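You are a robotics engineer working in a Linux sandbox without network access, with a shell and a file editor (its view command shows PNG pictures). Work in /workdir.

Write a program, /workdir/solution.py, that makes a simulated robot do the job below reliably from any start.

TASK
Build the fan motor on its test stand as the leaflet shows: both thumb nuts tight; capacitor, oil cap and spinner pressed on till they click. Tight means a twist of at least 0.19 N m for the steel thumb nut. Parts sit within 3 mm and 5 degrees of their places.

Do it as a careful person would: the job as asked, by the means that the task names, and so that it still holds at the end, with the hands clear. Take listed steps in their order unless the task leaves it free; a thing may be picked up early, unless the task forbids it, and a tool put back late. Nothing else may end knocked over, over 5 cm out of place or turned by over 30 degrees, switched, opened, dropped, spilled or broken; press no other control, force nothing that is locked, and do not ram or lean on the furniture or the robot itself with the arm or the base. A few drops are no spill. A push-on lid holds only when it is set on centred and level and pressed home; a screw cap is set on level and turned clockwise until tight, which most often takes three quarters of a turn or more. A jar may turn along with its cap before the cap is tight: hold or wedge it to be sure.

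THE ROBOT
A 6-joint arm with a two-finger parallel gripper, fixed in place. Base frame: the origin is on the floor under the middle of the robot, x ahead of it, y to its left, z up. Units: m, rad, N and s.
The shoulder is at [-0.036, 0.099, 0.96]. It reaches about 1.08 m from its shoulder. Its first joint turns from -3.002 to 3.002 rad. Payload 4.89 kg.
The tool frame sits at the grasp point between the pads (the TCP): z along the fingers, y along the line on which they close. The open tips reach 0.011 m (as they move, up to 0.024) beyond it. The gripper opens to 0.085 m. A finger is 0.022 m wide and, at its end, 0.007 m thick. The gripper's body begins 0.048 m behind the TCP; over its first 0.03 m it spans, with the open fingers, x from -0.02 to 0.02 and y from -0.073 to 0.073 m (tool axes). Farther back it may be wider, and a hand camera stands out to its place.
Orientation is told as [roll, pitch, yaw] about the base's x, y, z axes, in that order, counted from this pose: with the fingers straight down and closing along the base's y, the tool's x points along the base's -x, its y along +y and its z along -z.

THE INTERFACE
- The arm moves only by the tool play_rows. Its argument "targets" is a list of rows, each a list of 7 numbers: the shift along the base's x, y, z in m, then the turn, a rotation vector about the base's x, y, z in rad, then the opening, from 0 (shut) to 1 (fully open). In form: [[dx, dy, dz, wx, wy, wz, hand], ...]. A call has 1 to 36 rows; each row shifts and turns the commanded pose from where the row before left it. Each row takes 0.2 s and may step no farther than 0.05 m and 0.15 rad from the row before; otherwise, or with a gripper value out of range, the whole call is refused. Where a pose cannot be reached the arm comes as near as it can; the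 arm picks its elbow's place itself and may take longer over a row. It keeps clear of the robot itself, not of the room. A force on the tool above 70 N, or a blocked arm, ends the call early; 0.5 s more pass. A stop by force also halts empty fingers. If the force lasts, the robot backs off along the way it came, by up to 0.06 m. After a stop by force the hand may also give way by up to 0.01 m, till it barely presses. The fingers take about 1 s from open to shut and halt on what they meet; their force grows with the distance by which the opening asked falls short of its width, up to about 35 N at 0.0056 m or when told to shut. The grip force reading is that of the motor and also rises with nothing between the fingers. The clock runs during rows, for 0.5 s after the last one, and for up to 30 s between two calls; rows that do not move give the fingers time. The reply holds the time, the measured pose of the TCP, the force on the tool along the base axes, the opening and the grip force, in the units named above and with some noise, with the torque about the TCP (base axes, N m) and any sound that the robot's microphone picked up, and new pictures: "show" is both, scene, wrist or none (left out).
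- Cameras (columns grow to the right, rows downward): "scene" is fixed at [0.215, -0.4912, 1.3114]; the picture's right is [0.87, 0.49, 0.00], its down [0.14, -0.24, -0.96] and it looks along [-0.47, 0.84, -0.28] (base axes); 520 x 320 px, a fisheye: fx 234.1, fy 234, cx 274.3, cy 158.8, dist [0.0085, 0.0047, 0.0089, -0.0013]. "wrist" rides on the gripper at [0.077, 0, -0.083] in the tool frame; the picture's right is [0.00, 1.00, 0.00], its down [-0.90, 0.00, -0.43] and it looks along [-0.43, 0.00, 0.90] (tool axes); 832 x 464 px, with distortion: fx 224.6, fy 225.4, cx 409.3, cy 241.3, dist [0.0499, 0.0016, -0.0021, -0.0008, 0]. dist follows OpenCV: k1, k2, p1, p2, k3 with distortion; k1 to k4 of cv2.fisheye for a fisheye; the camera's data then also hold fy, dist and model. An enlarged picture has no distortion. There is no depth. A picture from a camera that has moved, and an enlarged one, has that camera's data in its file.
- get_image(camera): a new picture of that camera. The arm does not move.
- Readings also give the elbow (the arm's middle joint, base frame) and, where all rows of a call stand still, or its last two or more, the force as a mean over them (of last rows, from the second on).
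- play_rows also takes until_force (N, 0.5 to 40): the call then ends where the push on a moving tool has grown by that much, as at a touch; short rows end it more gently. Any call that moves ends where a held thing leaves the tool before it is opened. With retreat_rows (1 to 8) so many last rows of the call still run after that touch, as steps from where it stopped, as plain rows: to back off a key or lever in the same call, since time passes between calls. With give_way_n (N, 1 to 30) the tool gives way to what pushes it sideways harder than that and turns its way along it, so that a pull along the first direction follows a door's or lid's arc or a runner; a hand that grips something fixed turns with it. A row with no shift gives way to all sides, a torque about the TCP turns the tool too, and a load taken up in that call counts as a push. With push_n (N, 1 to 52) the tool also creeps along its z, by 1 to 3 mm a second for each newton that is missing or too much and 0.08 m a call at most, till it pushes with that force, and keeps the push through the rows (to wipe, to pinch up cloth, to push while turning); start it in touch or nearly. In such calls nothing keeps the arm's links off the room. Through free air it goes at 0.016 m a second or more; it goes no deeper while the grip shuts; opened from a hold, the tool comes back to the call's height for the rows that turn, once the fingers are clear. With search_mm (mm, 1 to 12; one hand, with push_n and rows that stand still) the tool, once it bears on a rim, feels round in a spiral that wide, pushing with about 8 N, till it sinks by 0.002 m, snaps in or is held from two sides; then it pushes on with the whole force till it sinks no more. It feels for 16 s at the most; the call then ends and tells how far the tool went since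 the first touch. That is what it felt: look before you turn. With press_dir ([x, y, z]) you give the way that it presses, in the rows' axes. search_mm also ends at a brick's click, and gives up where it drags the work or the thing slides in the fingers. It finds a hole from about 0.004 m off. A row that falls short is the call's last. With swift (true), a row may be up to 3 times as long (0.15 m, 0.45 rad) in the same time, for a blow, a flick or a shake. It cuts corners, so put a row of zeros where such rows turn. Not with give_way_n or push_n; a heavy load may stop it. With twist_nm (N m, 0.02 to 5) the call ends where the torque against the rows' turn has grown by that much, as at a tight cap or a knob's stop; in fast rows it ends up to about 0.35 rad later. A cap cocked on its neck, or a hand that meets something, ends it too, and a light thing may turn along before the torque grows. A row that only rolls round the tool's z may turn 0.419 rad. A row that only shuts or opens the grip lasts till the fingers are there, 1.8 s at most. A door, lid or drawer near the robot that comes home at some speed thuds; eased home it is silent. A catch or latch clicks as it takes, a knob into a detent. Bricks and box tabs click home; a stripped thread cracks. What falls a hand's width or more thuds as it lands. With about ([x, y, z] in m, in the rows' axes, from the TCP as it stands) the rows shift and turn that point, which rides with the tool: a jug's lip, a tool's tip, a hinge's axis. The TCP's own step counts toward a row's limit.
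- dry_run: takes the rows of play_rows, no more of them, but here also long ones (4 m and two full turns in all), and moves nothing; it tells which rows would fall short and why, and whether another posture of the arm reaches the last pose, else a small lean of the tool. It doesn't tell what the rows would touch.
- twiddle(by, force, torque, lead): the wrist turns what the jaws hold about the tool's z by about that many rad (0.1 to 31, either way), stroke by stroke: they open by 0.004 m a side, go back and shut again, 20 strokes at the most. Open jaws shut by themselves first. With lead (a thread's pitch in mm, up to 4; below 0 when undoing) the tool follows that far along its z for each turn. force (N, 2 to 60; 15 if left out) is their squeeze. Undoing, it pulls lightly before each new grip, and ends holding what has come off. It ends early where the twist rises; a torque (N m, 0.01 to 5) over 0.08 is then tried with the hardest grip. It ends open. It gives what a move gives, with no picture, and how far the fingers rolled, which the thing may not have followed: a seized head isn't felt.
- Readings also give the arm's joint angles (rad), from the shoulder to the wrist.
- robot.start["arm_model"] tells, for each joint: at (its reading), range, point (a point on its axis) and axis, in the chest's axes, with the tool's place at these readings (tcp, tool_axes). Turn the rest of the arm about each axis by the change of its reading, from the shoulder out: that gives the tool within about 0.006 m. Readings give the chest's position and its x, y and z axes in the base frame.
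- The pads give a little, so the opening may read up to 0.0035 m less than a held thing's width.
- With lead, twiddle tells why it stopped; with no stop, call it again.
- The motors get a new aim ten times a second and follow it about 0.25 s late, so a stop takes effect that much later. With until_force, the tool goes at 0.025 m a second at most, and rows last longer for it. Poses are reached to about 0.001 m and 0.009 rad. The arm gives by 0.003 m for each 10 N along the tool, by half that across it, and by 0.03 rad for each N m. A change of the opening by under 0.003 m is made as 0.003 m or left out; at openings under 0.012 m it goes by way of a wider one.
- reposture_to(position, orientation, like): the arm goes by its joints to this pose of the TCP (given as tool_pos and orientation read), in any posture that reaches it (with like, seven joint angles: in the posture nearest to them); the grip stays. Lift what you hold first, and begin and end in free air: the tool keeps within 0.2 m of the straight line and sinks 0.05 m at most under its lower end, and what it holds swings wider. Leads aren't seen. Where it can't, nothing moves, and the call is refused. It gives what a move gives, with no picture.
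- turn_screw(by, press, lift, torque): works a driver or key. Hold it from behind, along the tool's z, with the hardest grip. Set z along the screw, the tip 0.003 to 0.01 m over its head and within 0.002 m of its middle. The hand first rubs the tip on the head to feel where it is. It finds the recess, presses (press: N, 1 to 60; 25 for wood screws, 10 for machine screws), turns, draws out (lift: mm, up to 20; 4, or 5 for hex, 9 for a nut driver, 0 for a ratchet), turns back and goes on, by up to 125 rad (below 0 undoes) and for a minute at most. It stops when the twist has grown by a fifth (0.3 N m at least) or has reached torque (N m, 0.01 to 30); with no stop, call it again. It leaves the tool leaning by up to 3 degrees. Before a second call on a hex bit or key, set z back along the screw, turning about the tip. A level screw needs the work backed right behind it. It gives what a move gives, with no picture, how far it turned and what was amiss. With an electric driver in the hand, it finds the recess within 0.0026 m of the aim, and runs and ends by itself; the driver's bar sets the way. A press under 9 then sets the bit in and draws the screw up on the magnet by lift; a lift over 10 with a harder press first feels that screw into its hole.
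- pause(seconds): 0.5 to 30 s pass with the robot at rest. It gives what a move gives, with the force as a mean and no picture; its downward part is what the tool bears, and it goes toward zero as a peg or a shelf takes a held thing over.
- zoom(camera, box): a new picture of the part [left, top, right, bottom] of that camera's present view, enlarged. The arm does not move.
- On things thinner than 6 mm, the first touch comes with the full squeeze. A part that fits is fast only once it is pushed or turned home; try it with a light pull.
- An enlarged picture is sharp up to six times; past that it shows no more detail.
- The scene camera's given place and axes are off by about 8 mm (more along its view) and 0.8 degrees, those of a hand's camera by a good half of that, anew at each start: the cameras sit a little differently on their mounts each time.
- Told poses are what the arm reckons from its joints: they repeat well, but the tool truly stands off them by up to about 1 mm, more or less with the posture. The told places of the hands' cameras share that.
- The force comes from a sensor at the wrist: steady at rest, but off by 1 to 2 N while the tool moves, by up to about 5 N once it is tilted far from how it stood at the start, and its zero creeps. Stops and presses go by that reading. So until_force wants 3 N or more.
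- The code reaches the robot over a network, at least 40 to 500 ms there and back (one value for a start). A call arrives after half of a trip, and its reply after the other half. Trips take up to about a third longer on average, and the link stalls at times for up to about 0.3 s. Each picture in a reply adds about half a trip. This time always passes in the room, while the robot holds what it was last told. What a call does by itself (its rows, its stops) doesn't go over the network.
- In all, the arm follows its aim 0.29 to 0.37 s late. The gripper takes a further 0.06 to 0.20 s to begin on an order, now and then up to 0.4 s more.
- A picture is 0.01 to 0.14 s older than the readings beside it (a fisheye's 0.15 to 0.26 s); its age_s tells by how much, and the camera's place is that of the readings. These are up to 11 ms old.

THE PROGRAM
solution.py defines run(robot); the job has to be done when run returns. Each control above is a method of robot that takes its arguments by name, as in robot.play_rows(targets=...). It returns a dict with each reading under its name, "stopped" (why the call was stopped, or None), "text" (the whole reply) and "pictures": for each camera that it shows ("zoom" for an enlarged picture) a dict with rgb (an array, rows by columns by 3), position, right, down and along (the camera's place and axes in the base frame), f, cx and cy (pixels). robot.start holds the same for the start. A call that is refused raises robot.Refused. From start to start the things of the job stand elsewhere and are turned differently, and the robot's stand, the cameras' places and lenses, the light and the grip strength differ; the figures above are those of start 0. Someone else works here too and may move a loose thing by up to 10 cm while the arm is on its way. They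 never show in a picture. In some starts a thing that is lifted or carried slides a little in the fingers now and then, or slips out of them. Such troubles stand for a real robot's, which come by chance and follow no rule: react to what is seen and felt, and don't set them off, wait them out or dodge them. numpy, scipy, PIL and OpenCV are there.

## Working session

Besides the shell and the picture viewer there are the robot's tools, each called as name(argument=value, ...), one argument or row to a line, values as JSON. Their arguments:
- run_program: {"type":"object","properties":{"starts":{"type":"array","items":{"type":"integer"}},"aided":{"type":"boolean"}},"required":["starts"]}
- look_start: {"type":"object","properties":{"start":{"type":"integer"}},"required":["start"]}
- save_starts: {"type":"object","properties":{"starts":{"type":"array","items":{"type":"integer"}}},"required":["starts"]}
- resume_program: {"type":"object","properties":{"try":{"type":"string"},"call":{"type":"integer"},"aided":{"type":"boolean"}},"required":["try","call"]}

Start 0 reads:
clock: 0.0
tool_pos: [0.3216, 0.4404, 1.1192]
orientation: [0.0, 0.0, 0.0]
force: [0.0, 0.0, 0.0]
wrist_torque: [0.0, 0.0, 0.0]
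width: 0.0852
finger_force: 0.1
joint angles: [0.77, 0.007, 0.0, 1.625, 1.632, 1.571, 0.77]
elbow: [0.0572, 0.0071, 1.3849]
chest position: [0.0001, -0.0, 0.9601]
chest axes: [[1.0, 0.0, 0.0], [0.0, 1.0, 0.0], [0.0, 0.0, 1.0]]
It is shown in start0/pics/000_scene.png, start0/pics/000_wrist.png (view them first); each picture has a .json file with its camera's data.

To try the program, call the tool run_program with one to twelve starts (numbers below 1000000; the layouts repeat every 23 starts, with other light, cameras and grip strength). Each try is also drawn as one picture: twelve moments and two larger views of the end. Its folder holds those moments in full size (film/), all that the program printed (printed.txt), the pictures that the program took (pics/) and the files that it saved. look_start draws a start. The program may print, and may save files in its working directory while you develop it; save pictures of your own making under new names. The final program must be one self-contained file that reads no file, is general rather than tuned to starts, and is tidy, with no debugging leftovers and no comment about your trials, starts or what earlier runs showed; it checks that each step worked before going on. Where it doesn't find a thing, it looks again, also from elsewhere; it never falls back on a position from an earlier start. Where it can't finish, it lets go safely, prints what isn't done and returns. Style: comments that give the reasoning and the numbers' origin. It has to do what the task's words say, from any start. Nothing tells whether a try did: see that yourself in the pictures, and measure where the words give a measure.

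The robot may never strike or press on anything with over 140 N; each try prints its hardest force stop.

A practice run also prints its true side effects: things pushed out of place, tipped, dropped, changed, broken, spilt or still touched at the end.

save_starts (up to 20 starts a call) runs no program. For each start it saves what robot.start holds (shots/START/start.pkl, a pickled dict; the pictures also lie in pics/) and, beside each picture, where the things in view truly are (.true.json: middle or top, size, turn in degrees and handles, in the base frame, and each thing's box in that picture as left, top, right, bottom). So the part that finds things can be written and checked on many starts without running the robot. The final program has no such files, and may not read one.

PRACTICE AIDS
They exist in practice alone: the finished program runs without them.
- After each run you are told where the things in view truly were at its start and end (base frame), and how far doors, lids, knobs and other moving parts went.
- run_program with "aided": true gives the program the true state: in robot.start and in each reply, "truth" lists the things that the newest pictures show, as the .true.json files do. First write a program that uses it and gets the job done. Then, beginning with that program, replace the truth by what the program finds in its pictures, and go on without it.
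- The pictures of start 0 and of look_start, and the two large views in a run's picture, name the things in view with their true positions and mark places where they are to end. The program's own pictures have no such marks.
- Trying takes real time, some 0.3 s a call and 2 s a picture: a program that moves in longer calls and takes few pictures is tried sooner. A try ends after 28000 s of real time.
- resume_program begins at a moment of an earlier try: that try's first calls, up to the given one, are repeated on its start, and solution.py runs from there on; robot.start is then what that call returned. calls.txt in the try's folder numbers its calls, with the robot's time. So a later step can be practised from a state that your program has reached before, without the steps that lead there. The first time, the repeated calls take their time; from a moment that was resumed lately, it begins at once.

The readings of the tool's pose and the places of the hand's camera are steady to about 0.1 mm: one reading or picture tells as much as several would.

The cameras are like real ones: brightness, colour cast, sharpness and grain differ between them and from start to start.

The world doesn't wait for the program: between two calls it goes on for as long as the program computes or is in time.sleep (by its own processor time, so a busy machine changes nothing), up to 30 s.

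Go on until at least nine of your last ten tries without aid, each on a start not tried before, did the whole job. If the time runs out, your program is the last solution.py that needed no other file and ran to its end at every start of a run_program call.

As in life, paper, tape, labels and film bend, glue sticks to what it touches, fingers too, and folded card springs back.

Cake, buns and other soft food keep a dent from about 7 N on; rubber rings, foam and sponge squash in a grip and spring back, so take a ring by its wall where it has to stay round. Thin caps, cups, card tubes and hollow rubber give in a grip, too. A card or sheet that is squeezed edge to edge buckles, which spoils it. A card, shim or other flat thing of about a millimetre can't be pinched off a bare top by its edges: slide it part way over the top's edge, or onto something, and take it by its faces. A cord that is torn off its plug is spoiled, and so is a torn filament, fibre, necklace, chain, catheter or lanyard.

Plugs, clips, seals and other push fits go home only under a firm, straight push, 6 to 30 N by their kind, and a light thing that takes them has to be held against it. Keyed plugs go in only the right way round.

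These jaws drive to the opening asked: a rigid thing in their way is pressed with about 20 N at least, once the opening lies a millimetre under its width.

```bash
cd /workdir && ls -laR . | head -50 && cat start0/pics/*.json; nproc; free -g; python3 -c "import cv2, scipy, numpy; print(cv2.__version__, scipy.__version__, numpy.__version__)"
```

```text
.:
total 16
drwxr-xr-x  4 agent agent 4096 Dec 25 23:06 .
drwxr-xr-x 22 root  root  4096 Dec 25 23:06 ..
drwxr-xr-x  2 agent agent 4096 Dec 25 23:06 pics
drwxr-xr-x  3 agent agent 4096 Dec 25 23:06 start0

./pics:
total 8
drwxr-xr-x 2 agent agent 4096 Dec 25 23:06 .
drwxr-xr-x 4 agent agent 4096 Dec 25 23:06 ..

./start0:
total 12
drwxr-xr-x 3 agent agent 4096 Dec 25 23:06 .
drwxr-xr-x 4 agent agent 4096 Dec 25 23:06 ..
drwxr-xr-x 2 agent agent 4096 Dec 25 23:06 pics

./start0/pics:
total 788
drwxr-xr-x 2 agent agent   4096 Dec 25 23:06 .
drwxr-xr-x 3 agent agent   4096 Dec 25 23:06 ..
-rw-r--r-- 1 agent agent    271 Jan  1  1970 000_scene.json
-rw-r--r-- 1 agent agent 236975 Jan  1  1970 000_scene.png
-rw-r--r-- 1 agent agent    273 Jan  1  1970 000_wrist.json
-rw-r--r-- 1 agent agent 550880 Jan  1  1970 000_wrist.png
{"position": [0.215, -0.4912, 1.3114], "right": [0.871, 0.4912, 0.0], "down": [0.1361, -0.2414, -0.9608], "along": [-0.472, 0.8369, -0.2771], "f": 234.1, "cx": 274.3, "cy": 158.8, "fy": 234.0, "dist": [0.0085, 0.0047, 0.0089, -0.0013], "model": "fisheye", "age_s": 0.244}{"position": [0.2444, 0.4413, 1.2026], "right": [-0.002, 1.0, 0.0001], "down": [0.9037, 0.0017, 0.4281], "along": [0.4281, 0.0011, -0.9037], "f": 224.6, "cx": 409.3, "cy": 241.3, "fy": 225.4, "dist": [0.0499, 0.0016, -0.0021, -0.0008, 0], "model": "radial", "age_s": 0.051}2
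               total        used        free      shared  buff/cache   available
Mem:               3           0           3           0           0           3
Swap:              0           0           0
4.12.0 1.16.1 2.3.5
```

View /workdir/start0/pics/000_scene.png

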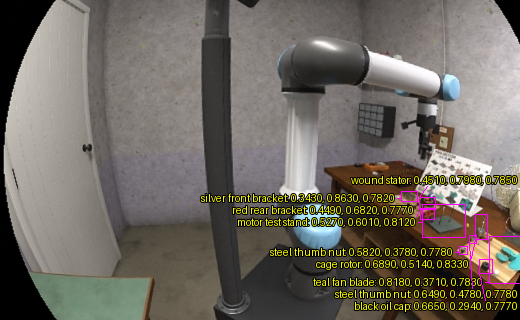

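View /workdir/start0/pics/000_wrist.png

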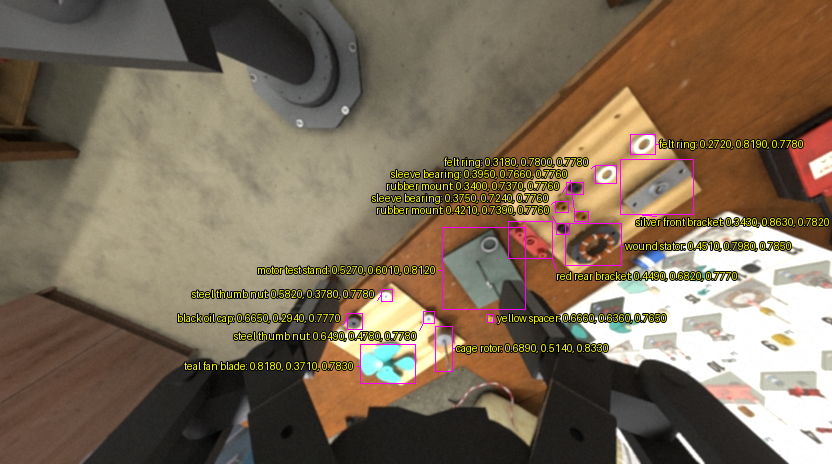

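save_starts(
  starts=[0,1,2,3,4,5,6,7,8,9,10,11],
)

```text
shots/0: start.pkl, pics/000_scene.true.json, pics/000_wrist.true.json
shots/1: start.pkl, pics/000_scene.true.json, pics/000_wrist.true.json
shots/2: start.pkl, pics/000_scene.true.json, pics/000_wrist.true.json
shots/3: start.pkl, pics/000_scene.true.json, pics/000_wrist.true.json
shots/4: start.pkl, pics/000_scene.true.json, pics/000_wrist.true.json
shots/5: start.pkl, pics/000_scene.true.json, pics/000_wrist.true.json
shots/6: start.pkl, pics/000_scene.true.json, pics/000_wrist.true.json
shots/7: start.pkl, pics/000_scene.true.json, pics/000_wrist.true.json
shots/8: start.pkl, pics/000_scene.true.json, pics/000_wrist.true.json
shots/9: start.pkl, pics/000_scene.true.json, pics/000_wrist.true.json
shots/10: start.pkl, pics/000_scene.true.json, pics/000_wrist.true.json
shots/11: start.pkl, pics/000_scene.true.json, pics/000_wrist.true.json
```

look_start(
  start=1,
)

```text
clock: 0.0
tool_pos: [0.0634, 0.5567, 1.1438]
orientation: [0.0, 0.0, 0.0]
force: [0.0, 0.0, 0.0]
wrist_torque: [0.0, 0.0, 0.0]
width: 0.0852
finger_force: 0.1
joint angles: [1.321, 0.113, 0.0, 1.447, 1.56, 1.571, 1.321]
elbow: [0.065, 0.0489, 1.3819]
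chest position: [0.0001, -0.0001, 0.9601]
chest axes: [[1.0, 0.0, 0.0], [0.0, 1.0, 0.0], [0.0, 0.0, 1.0]]
pictures: runs/002_start1/pics/000_scene.png, runs/002_start1/pics/000_wrist.png
```

```bash
cd /workdir && ls shots/0 shots/0/pics; cat shots/0/pics/000_wrist.true.json; echo; cat shots/0/pics/000_scene.true.json | head -c 600; python3 -c "
import pickle
s=pickle.load(open('shots/0/start.pkl','rb'))
for k,v in s.items():
    if k=='pictures':
        for c,p in v.items(): print(c,{a:(b.shape if hasattr(b,'shape') else b) for a,b in p.items()})
    else: print(k,repr(v))
"
```

```text
shots/0:
pics
start.pkl

shots/0/pics:
000_scene.json
000_scene.png
000_scene.true.json
000_wrist.json
000_wrist.png
000_wrist.true.json
{"time_s": 0.0, "things": [{"name": "motor test stand", "centre": [0.527, 0.601, 0.812], "size": [0.17, 0.12, 0.104], "yaw": -145.0, "tilt": 0, "foot_top_z": [0.76, 0.864], "box": [442, 227, 525, 309]}, {"name": "rubber mount", "centre": [0.34, 0.737, 0.776], "size": [0.018, 0.018, 0.014], "yaw": 136.0, "tilt": 0, "foot_top_z": [0.769, 0.783], "box": [566, 182, 583, 194]}, {"name": "rubber mount", "centre": [0.421, 0.739, 0.776], "size": [0.018, 0.018, 0.014], "yaw": -68.0, "tilt": 0, "foot_top_z": [0.769, 0.783], "box": [556, 223, 569, 234]}, {"name": "red rear bracket", "centre": [0.449, 0.682, 0.777], "size": [0.088, 0.036, 0.024], "yaw": 49.0, "tilt": 19, "foot_top_z": [0.76, 0.794], "box": [508, 221, 552, 258]}, {"name": "sleeve bearing", "centre": [0.375, 0.724, 0.776], "size": [0.016, 0.016, 0.014], "yaw": 66.0, "tilt": 0, "foot_top_z": [0.769, 0.783], "box": [555, 201, 568, 212]}, {"name": "felt ring", "centre": [0.272, 0.819, 0.778], "size": [0.028, 0.028, 0.007], "yaw": -40.0, "tilt": 0, "foot_top_z": [0.775, 0.782], "box": [630, 134, 655,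 154]}, {"name": "sleeve bearing", "centre": [0.395, 0.766, 0.776], "size": [0.016, 0.016, 0.014], "yaw": 77.0, "tilt": 0, "foot_top_z": [0.769, 0.783], "box": [574, 211, 588, 221]}, {"name": "felt ring", "centre": [0.318, 0.78, 0.778], "size": [0.028, 0.028, 0.007], "yaw": -40.0, "tilt": 0, "foot_top_z": [0.775, 0.782], "box": [595, 165, 616, 183]}, {"name": "wound stator", "centre": [0.451, 0.798, 0.785], "size": [0.086, 0.058, 0.032], "yaw": -40.0, "tilt": 0, "foot_top_z": [0.769, 0.801], "box": [565, 223, 621, 265]}, {"name": "cage rotor", "centre": [0.689, 0.514, 0.833], "size": [0.039, 0.039, 0.12], "yaw": 150.0, "tilt": 3, "foot_top_z": [0.771, 0.894], "box": [435, 326, 452, 371]}, {"name": "yellow spacer", "centre": [0.666, 0.636, 0.765], "size": [0.014, 0.014, 0.011], "yaw": -127.0, "tilt": 0, "foot_top_z": [0.76, 0.771], "box": [487, 314, 493, 322]}, {"name": "silver front bracket", "centre": [0.343, 0.863, 0.782], "size": [0.088, 0.036, 0.027], "yaw": -40.0, "tilt": 0, "foot_top_z": [0.769, 0.796], "box": [620, 159, 693, 214]}, {"name": "teal fan blade", "centre": [0.818, 0.371, 0.783], "size": [0.15, 0.15, 0.028], "yaw": 90.0, "tilt": 1, "foot_top_z": [0.767, 0.799], "box": [360, 344, 415, 383]}, {"name": "steel thumb nut", "centre": [0.582, 0.378, 0.778], "size": [0.025, 0.025, 0.019], "yaw": -174.0, "tilt": 0, "foot_top_z": [0.769, 0.788], "box": [381, 289, 392, 301]}, {"name": "steel thumb nut", "centre": [0.649, 0.478, 0.778], "size": [0.025, 0.025, 0.019], "yaw": -42.0, "tilt": 0, "foot_top_z": [0.769, 0.788], "box": [423, 311, 434, 323]}, {"name": "black oil cap", "centre": [0.665, 0.294, 0.777], "size": [0.034, 0.034, 0.017], "yaw": 104.0, "tilt": 0, "foot_top_z": [0.769, 0.786], "box": [347, 313, 362, 329]}]}
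{"time_s": 0.0, "things": [{"name": "motor test stand", "centre": [0.527, 0.601, 0.812], "size": [0.17, 0.12, 0.104], "yaw": -145.0, "tilt": 0, "foot_top_z": [0.76, 0.864], "box": [422, 204, 465, 237]}, {"name": "rubber mount", "centre": [0.34, 0.737, 0.776], "size": [0.018, 0.018, 0.014], "yaw": 136.0, "tilt": 0, "foot_top_z": [0.769, 0.783]}, {"name": "rubber mount", "centre": [0.421, 0.739, 0.776], "size": [0.018, 0.018, 0.014], "yaw": -68.0, "tilt": 0, "foot_top_z": [0.769, 0.783]}, {"name": "red rear bracket", "centre": [0.449, 0.682, 0.777], "size": [0.088, 0.036, 0.024], "yaw": 49.0, "tstopped None
text 'clock: 0.0\ntool_pos: [0.3216, 0.4404, 1.1192]\norientation: [0.0, 0.0, 0.0]\nforce: [0.0, 0.0, 0.0]\nwrist_torque: [0.0, 0.0, 0.0]\nwidth: 0.0852\nfinger_force: 0.1\njoint angles: [0.77, 0.007, 0.0, 1.625, 1.632, 1.571, 0.77]\nelbow: [0.0572, 0.0071, 1.3849]\nchest position: [0.0001, -0.0, 0.9601]\nchest axes: [[1.0, 0.0, 0.0], [0.0, 1.0, 0.0], [0.0, 0.0, 1.0]]'
clock 0.0
tool_pos [0.3216, 0.4404, 1.1192]
orientation [0.0, 0.0, 0.0]
force [0.0, 0.0, 0.0]
wrist_torque [0.0, 0.0, 0.0]
width 0.0852
finger_force 0.1
joint angles [0.77, 0.007, 0.0, 1.625, 1.632, 1.571, 0.77]
elbow [0.0572, 0.0071, 1.3849]
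chest position [0.0001, -0.0, 0.9601]
chest axes [[1.0, 0.0, 0.0], [0.0, 1.0, 0.0], [0.0, 0.0, 1.0]]
scene {'position': (3,), 'right': (3,), 'down': (3,), 'along': (3,), 'f': 234.1, 'cx': 274.3, 'cy': 158.8, 'fy': 234.0, 'dist': (4,), 'model': 'fisheye', 'age_s': 0.244, 'rgb': (320, 520, 3)}
wrist {'position': (3,), 'right': (3,), 'down': (3,), 'along': (3,), 'f': 224.6, 'cx': 409.3, 'cy': 241.3, 'fy': 225.4, 'dist': (5,), 'model': 'radial', 'age_s': 0.051, 'rgb': (464, 832, 3)}
arm_model {'at': [0.77039, 0.00716, 0.0, 1.62473, 1.63223, 1.57062, 0.76969], 'range': [[-2.96706, 2.96706], [-1.65806, 1.95477], [0.0, 0.0], [0.03491, 2.86234], [-1.15192, 4.76475], [-2.96706, 2.96706], [-3.05433, 3.05433]], 'point': [[0.06, 0.0, 0.0], [-0.0361, 0.099, 0.0], [-0.0361, 0.099, 0.0], [0.0573, 0.0071, 0.425], [0.3381, 0.2796, 0.4011], [0.2496, 0.3707, 0.4011], [0.3214, 0.4404, 0.3012]], 'axis': [[0.0, 0.0, 1.0], [-0.6964, 0.7177, 0.0], [0.0, 0.0, 0.0], [-0.6964, 0.7177, 0.0], [0.6964, -0.7177, 0.0], [-0.7177, -0.6964, -0.0005], [0.0003, 0.0004, -1.0]], 'slides': [False, False, False, False, False, False, False], 'tcp': [0.3215, 0.4405, 0.1591], 'tool_axes': [[-1.0, -0.0006, -0.0003], [-0.0006, 1.0, 0.0004], [0.0003, 0.0004, -1.0]]}
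```

View /workdir/runs/002_start1/pics/000_wrist.png

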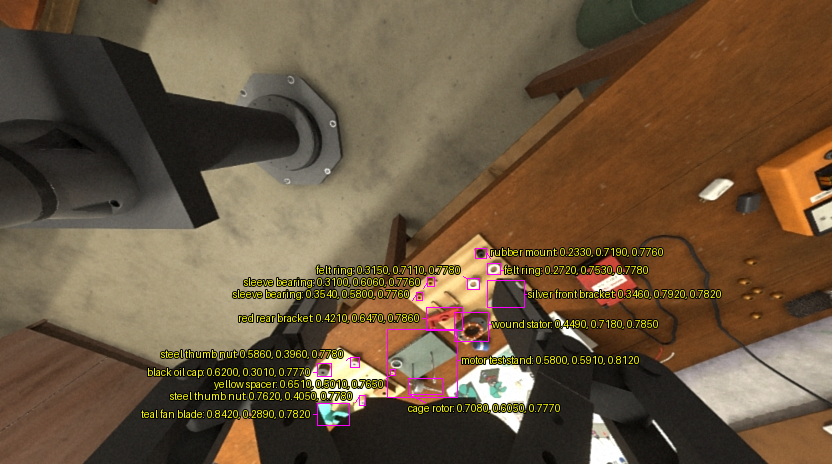

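save_starts(
  starts=[12,13,14,15,16,17,18,19,20,21,22],
)

```text
shots/12: start.pkl, pics/000_scene.true.json, pics/000_wrist.true.json
shots/13: start.pkl, pics/000_scene.true.json, pics/000_wrist.true.json
shots/14: start.pkl, pics/000_scene.true.json, pics/000_wrist.true.json
shots/15: start.pkl, pics/000_scene.true.json, pics/000_wrist.true.json
shots/16: start.pkl, pics/000_scene.true.json, pics/000_wrist.true.json
shots/17: start.pkl, pics/000_scene.true.json, pics/000_wrist.true.json
shots/18: start.pkl, pics/000_scene.true.json, pics/000_wrist.true.json
shots/19: start.pkl, pics/000_scene.true.json, pics/000_wrist.true.json
shots/20: start.pkl, pics/000_scene.true.json, pics/000_wrist.true.json
shots/21: start.pkl, pics/000_scene.true.json, pics/000_wrist.true.json
shots/22: start.pkl, pics/000_scene.true.json, pics/000_wrist.true.json
```

```bash
cd /workdir && cat > tab.py <<'E'
import json,pickle,sys
for i in range(23):
    s=pickle.load(open(f'shots/{i}/start.pkl','rb'))
    th={}
    for c in ('wrist','scene'):
        for t in json.load(open(f'shots/{i}/pics/000_{c}.true.json'))['things']:
            th[(t['name'],tuple(t['centre']))]=t
    print('== start',i,s['tool_pos'],s['orientation'],s['chest position'])
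    if i<int(sys.argv[1]) or i>int(sys.argv[2]): continue
    for k,t in sorted(th.items()):
        print('   %-22s'%t['name'],t['centre'],t['size'],t['yaw'],t['tilt'],t['foot_top_z'],{a:b for a,b in t.items() if a not in('name','centre','size','yaw','tilt','foot_top_z','box')} or '')
E
python3 tab.py 0 4
```

```text
== start 0 [0.3216, 0.4404, 1.1192] [0.0, 0.0, 0.0] [0.0001, -0.0, 0.9601]
   black oil cap          [0.665, 0.294, 0.777] [0.034, 0.034, 0.017] 104.0 0 [0.769, 0.786] 
   cage rotor             [0.689, 0.514, 0.833] [0.039, 0.039, 0.12] 150.0 3 [0.771, 0.894] 
   felt ring              [0.272, 0.819, 0.778] [0.028, 0.028, 0.007] -40.0 0 [0.775, 0.782] 
   felt ring              [0.318, 0.78, 0.778] [0.028, 0.028, 0.007] -40.0 0 [0.775, 0.782] 
   motor test stand       [0.527, 0.601, 0.812] [0.17, 0.12, 0.104] -145.0 0 [0.76, 0.864] 
   red rear bracket       [0.449, 0.682, 0.777] [0.088, 0.036, 0.024] 49.0 19 [0.76, 0.794] 
   rubber mount           [0.34, 0.737, 0.776] [0.018, 0.018, 0.014] 136.0 0 [0.769, 0.783] 
   rubber mount           [0.421, 0.739, 0.776] [0.018, 0.018, 0.014] -68.0 0 [0.769, 0.783] 
   silver front bracket   [0.343, 0.863, 0.782] [0.088, 0.036, 0.027] -40.0 0 [0.769, 0.796] 
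   sleeve bearing         [0.375, 0.724, 0.776] [0.016, 0.016, 0.014] 66.0 0 [0.769, 0.783] 
   sleeve bearing         [0.395, 0.766, 0.776] [0.016, 0.016, 0.014] 77.0 0 [0.769, 0.783] 
   steel thumb nut        [0.582, 0.378, 0.778] [0.025, 0.025, 0.019] -174.0 0 [0.769, 0.788] 
   steel thumb nut        [0.649, 0.478, 0.778] [0.025, 0.025, 0.019] -42.0 0 [0.769, 0.788] 
   teal fan blade         [0.818, 0.371, 0.783] [0.15, 0.15, 0.028] 90.0 1 [0.767, 0.799] 
   wound stator           [0.451, 0.798, 0.785] [0.086, 0.058, 0.032] -40.0 0 [0.769, 0.801] 
   yellow spacer          [0.666, 0.636, 0.765] [0.014, 0.014, 0.011] -127.0 0 [0.76, 0.771] 
== start 1 [0.0634, 0.5567, 1.1438] [0.0, 0.0, 0.0] [0.0001, -0.0001, 0.9601]
   black oil cap          [0.62, 0.301, 0.777] [0.034, 0.034, 0.017] -23.0 0 [0.769, 0.786] 
   cage rotor             [0.708, 0.605, 0.777] [0.039, 0.039, 0.12] 151.0 94 [0.751, 0.802] 
   felt ring              [0.272, 0.753, 0.778] [0.028, 0.028, 0.007] -45.0 0 [0.775, 0.782] 
   felt ring              [0.315, 0.711, 0.778] [0.028, 0.028, 0.007] -45.0 0 [0.775, 0.782] 
   motor test stand       [0.58, 0.591, 0.812] [0.17, 0.12, 0.104] -48.0 0 [0.76, 0.864] 
   red rear bracket       [0.421, 0.647, 0.786] [0.088, 0.036, 0.024] 115.0 19 [0.769, 0.804] 
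   rubber mount           [0.233, 0.719, 0.776] [0.018, 0.018, 0.014] -141.0 0 [0.769, 0.783] 
   rubber mount           [0.391, 0.839, 0.776] [0.018, 0.018, 0.014] 106.0 0 [0.769, 0.783] 
   silver front bracket   [0.346, 0.792, 0.782] [0.088, 0.036, 0.027] -45.0 0 [0.769, 0.796] 
   sleeve bearing         [0.31, 0.606, 0.776] [0.016, 0.016, 0.014] -36.0 0 [0.769, 0.783] 
   sleeve bearing         [0.354, 0.58, 0.776] [0.016, 0.016, 0.014] -45.0 0 [0.769, 0.783] 
   steel thumb nut        [0.586, 0.396, 0.778] [0.025, 0.025, 0.019] -90.0 0 [0.769, 0.788] 
   steel thumb nut        [0.762, 0.405, 0.778] [0.025, 0.025, 0.019] -114.0 0 [0.769, 0.788] 
   teal fan blade         [0.842, 0.289, 0.782] [0.15, 0.15, 0.028] 115.0 11 [0.749, 0.814] 
   wound stator           [0.449, 0.718, 0.785] [0.086, 0.058, 0.032] -45.0 0 [0.769, 0.801] 
   yellow spacer          [0.651, 0.501, 0.765] [0.014, 0.014, 0.011] 58.0 0 [0.76, 0.771] 
== start 2 [0.0919, 0.553, 1.133] [0.0, 0.0, 0.0] [-0.0, -0.0, 0.9601]
   black oil cap          [0.815, 0.261, 0.777] [0.034, 0.034, 0.017] 20.0 0 [0.769, 0.786] 
   cage rotor             [0.853, 0.415, 0.788] [0.039, 0.039, 0.12] 48.0 90 [0.761, 0.816] 
   felt ring              [0.343, 0.753, 0.778] [0.028, 0.028, 0.007] -45.0 0 [0.775, 0.782] 
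   felt ring              [0.385, 0.711, 0.778] [0.028, 0.028, 0.007] -45.0 0 [0.775, 0.782] 
   motor test stand       [0.615, 0.516, 0.812] [0.17, 0.12, 0.104] -138.0 0 [0.76, 0.864] 
   red rear bracket       [0.457, 0.537, 0.772] [0.088, 0.036, 0.024] 41.0 0 [0.76, 0.784] 
   rubber mount           [0.361, 0.675, 0.776] [0.018, 0.018, 0.014] -135.0 0 [0.769, 0.783] 
   rubber mount           [0.412, 0.751, 0.776] [0.018, 0.018, 0.014] -71.0 0 [0.769, 0.783] 
   silver front bracket   [0.473, 0.828, 0.782] [0.088, 0.036, 0.027] -40.0 0 [0.769, 0.796] 
   sleeve bearing         [0.363, 0.612, 0.776] [0.016, 0.016, 0.014] 165.0 0 [0.769, 0.783] 
   sleeve bearing         [0.537, 0.626, 0.767] [0.016, 0.016, 0.014] -65.0 0 [0.76, 0.774] 
   steel thumb nut        [0.681, 0.404, 0.778] [0.025, 0.025, 0.019] 37.0 0 [0.769, 0.788] 
   steel thumb nut        [0.7, 0.303, 0.778] [0.025, 0.025, 0.019] -41.0 0 [0.769, 0.788] 
   teal fan blade         [0.885, 0.361, 0.784] [0.15, 0.15, 0.028] -42.0 3 [0.765, 0.803] 
   wound stator           [0.497, 0.689, 0.785] [0.086, 0.058, 0.032] -147.0 0 [0.769, 0.801] 
   yellow spacer          [0.747, 0.616, 0.765] [0.014, 0.014, 0.011] 123.0 0 [0.76, 0.771] 
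== start 3 [0.3426, 0.4588, 1.0435] [0.0, 0.0, 0.002] [-0.0002, -0.0003, 0.9599]
   black oil cap          [0.587, 0.319, 0.777] [0.034, 0.034, 0.017] -8.0 0 [0.769, 0.786] 
   cage rotor             [0.531, 0.736, 0.82] [0.039, 0.039, 0.12] -132.0 0 [0.76, 0.88] 
   felt ring              [0.201, 0.824, 0.778] [0.028, 0.028, 0.007] -45.0 0 [0.775, 0.782] 
   felt ring              [0.244, 0.781, 0.778] [0.028, 0.028, 0.007] -45.0 0 [0.775, 0.782] 
   motor test stand       [0.48, 0.621, 0.812] [0.17, 0.12, 0.104] -53.0 0 [0.76, 0.864] 
   red rear bracket       [0.267, 0.736, 0.785] [0.088, 0.036, 0.024] 39.0 11 [0.769, 0.801] 
   rubber mount           [0.172, 0.712, 0.768] [0.018, 0.018, 0.014] 135.0 90 [0.757, 0.78] 
   rubber mount           [0.411, 0.722, 0.767] [0.018, 0.018, 0.014] 177.0 0 [0.76, 0.774] 
   silver front bracket   [0.248, 0.872, 0.782] [0.088, 0.036, 0.027] -35.0 0 [0.769, 0.796] 
   sleeve bearing         [0.345, 0.74, 0.776] [0.016, 0.016, 0.014] -112.0 0 [0.769, 0.783] 
   sleeve bearing         [0.466, 0.779, 0.767] [0.016, 0.016, 0.014] 61.0 0 [0.76, 0.774] 
   steel thumb nut        [0.555, 0.496, 0.778] [0.025, 0.025, 0.019] 104.0 0 [0.769, 0.788] 
   steel thumb nut        [0.634, 0.348, 0.778] [0.025, 0.025, 0.019] 159.0 0 [0.769, 0.788] 
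   teal fan blade         [0.773, 0.381, 0.783] [0.15, 0.15, 0.028] 39.0 2 [0.767, 0.8] 
   wound stator           [0.396, 0.822, 0.785] [0.086, 0.058, 0.032] 70.0 0 [0.769, 0.801] 
   yellow spacer          [0.626, 0.52, 0.774] [0.014, 0.014, 0.011] 18.0 0 [0.769, 0.78] 
== start 4 [0.3844, 0.4925, 1.1151] [0.0, 0.0, 0.002] [0.0001, -0.0001, 0.9601]
   black oil cap          [0.682, 0.298, 0.777] [0.034, 0.034, 0.017] 178.0 0 [0.769, 0.786] 
   cage rotor             [0.707, 0.539, 0.832] [0.039, 0.039, 0.12] -43.0 0 [0.772, 0.892] 
   felt ring              [0.272, 0.824, 0.778] [0.028, 0.028, 0.007] -45.0 0 [0.775, 0.782] 
   felt ring              [0.315, 0.781, 0.778] [0.028, 0.028, 0.007] -45.0 0 [0.775, 0.782] 
   motor test stand       [0.565, 0.63, 0.812] [0.17, 0.12, 0.104] 156.0 0 [0.76, 0.864] 
   red rear bracket       [0.378, 0.718, 0.788] [0.088, 0.036, 0.024] -45.0 0 [0.776, 0.8] 
   rubber mount           [0.349, 0.677, 0.776] [0.018, 0.018, 0.014] -7.0 0 [0.769, 0.783] 
   rubber mount           [0.402, 0.788, 0.776] [0.018, 0.018, 0.014] -89.0 0 [0.769, 0.783] 
   silver front bracket   [0.346, 0.863, 0.782] [0.088, 0.036, 0.027] -45.0 0 [0.769, 0.796] 
   sleeve bearing         [0.293, 0.684, 0.776] [0.016, 0.016, 0.014] -111.0 0 [0.769, 0.783] 
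   sleeve bearing         [0.373, 0.608, 0.767] [0.016, 0.016, 0.014] 143.0 0 [0.76, 0.774] 
   steel thumb nut        [0.591, 0.46, 0.778] [0.025, 0.025, 0.019] -132.0 0 [0.769, 0.788] 
   steel thumb nut        [0.728, 0.343, 0.778] [0.025, 0.025, 0.019] 137.0 0 [0.769, 0.788] 
   teal fan blade         [0.867, 0.431, 0.783] [0.15, 0.15, 0.028] -112.0 0 [0.769, 0.797] 
   wound stator           [0.475, 0.774, 0.785] [0.086, 0.058, 0.032] -123.0 0 [0.769, 0.801] 
   yellow spacer          [0.696, 0.486, 0.774] [0.014, 0.014, 0.011] 120.0 0 [0.769, 0.78] 
== start 5 [0.5359, 0.2044, 1.1462] [0.0, -0.002, 0.0] [0.0001, 0.0, 0.9602]
== start 6 [0.2609, 0.4137, 1.0527] [0.0, 0.0, 0.002] [0.0001, -0.0001, 0.9598]
== start 7 [0.0777, 0.5219, 1.1324] [0.002, 0.002, 0.0] [-0.0001, -0.0, 0.96]
== start 8 [0.507, 0.3372, 1.0856] [0.002, -0.002, 0.0] [0.0, 0.0002, 0.96]
== start 9 [0.3914, 0.279, 1.1207] [0.0, 0.002, 0.002] [-0.0, 0.0001, 0.9602]
== start 10 [0.1116, 0.5114, 1.0917] [-0.002, 0.001, 0.0] [-0.0, 0.0, 0.96]
== start 11 [0.524, 0.0878, 1.1202] [0.0, 0.0, -0.001] [0.0001, -0.0001, 0.96]
== start 12 [0.2553, 0.4233, 1.0806] [0.0, 0.0, 0.0] [-0.0001, 0.0001, 0.9601]
== start 13 [0.0568, 0.4404, 1.0466] [0.0, 0.0, 0.0] [0.0, 0.0003, 0.9601]
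== start 14 [0.1223, 0.6316, 1.0465] [0.0, 0.0, 0.0] [0.0, 0.0, 0.96]
== start 15 [0.2608, 0.4506, 1.0675] [0.0, 0.0, 0.002] [0.0001, 0.0001, 0.9601]
== start 16 [-0.0292, 0.4398, 1.1027] [0.002, 0.0, -0.002] [0.0, -0.0002, 0.9601]
== start 17 [0.0602, 0.6, 1.0532] [0.002, 0.0, 0.0] [-0.0001, 0.0, 0.96]
== start 18 [0.4404, 0.4575, 1.0749] [0.0, 0.0, 0.0] [-0.0001, -0.0001, 0.9599]
== start 19 [0.3605, 0.3533, 1.1292] [0.0, 0.0, 0.002] [-0.0001, -0.0001, 0.96]
== start 20 [0.299, 0.5132, 1.1121] [0.0, 0.0, 0.0] [-0.0, 0.0, 0.9601]
== start 21 [0.3385, 0.4469, 1.1396] [0.0, -0.002, 0.0] [0.0001, -0.0001, 0.9598]
== start 22 [0.1693, 0.4221, 1.1438] [0.0, 0.0, 0.0] [-0.0, 0.0001, 0.9599]
```

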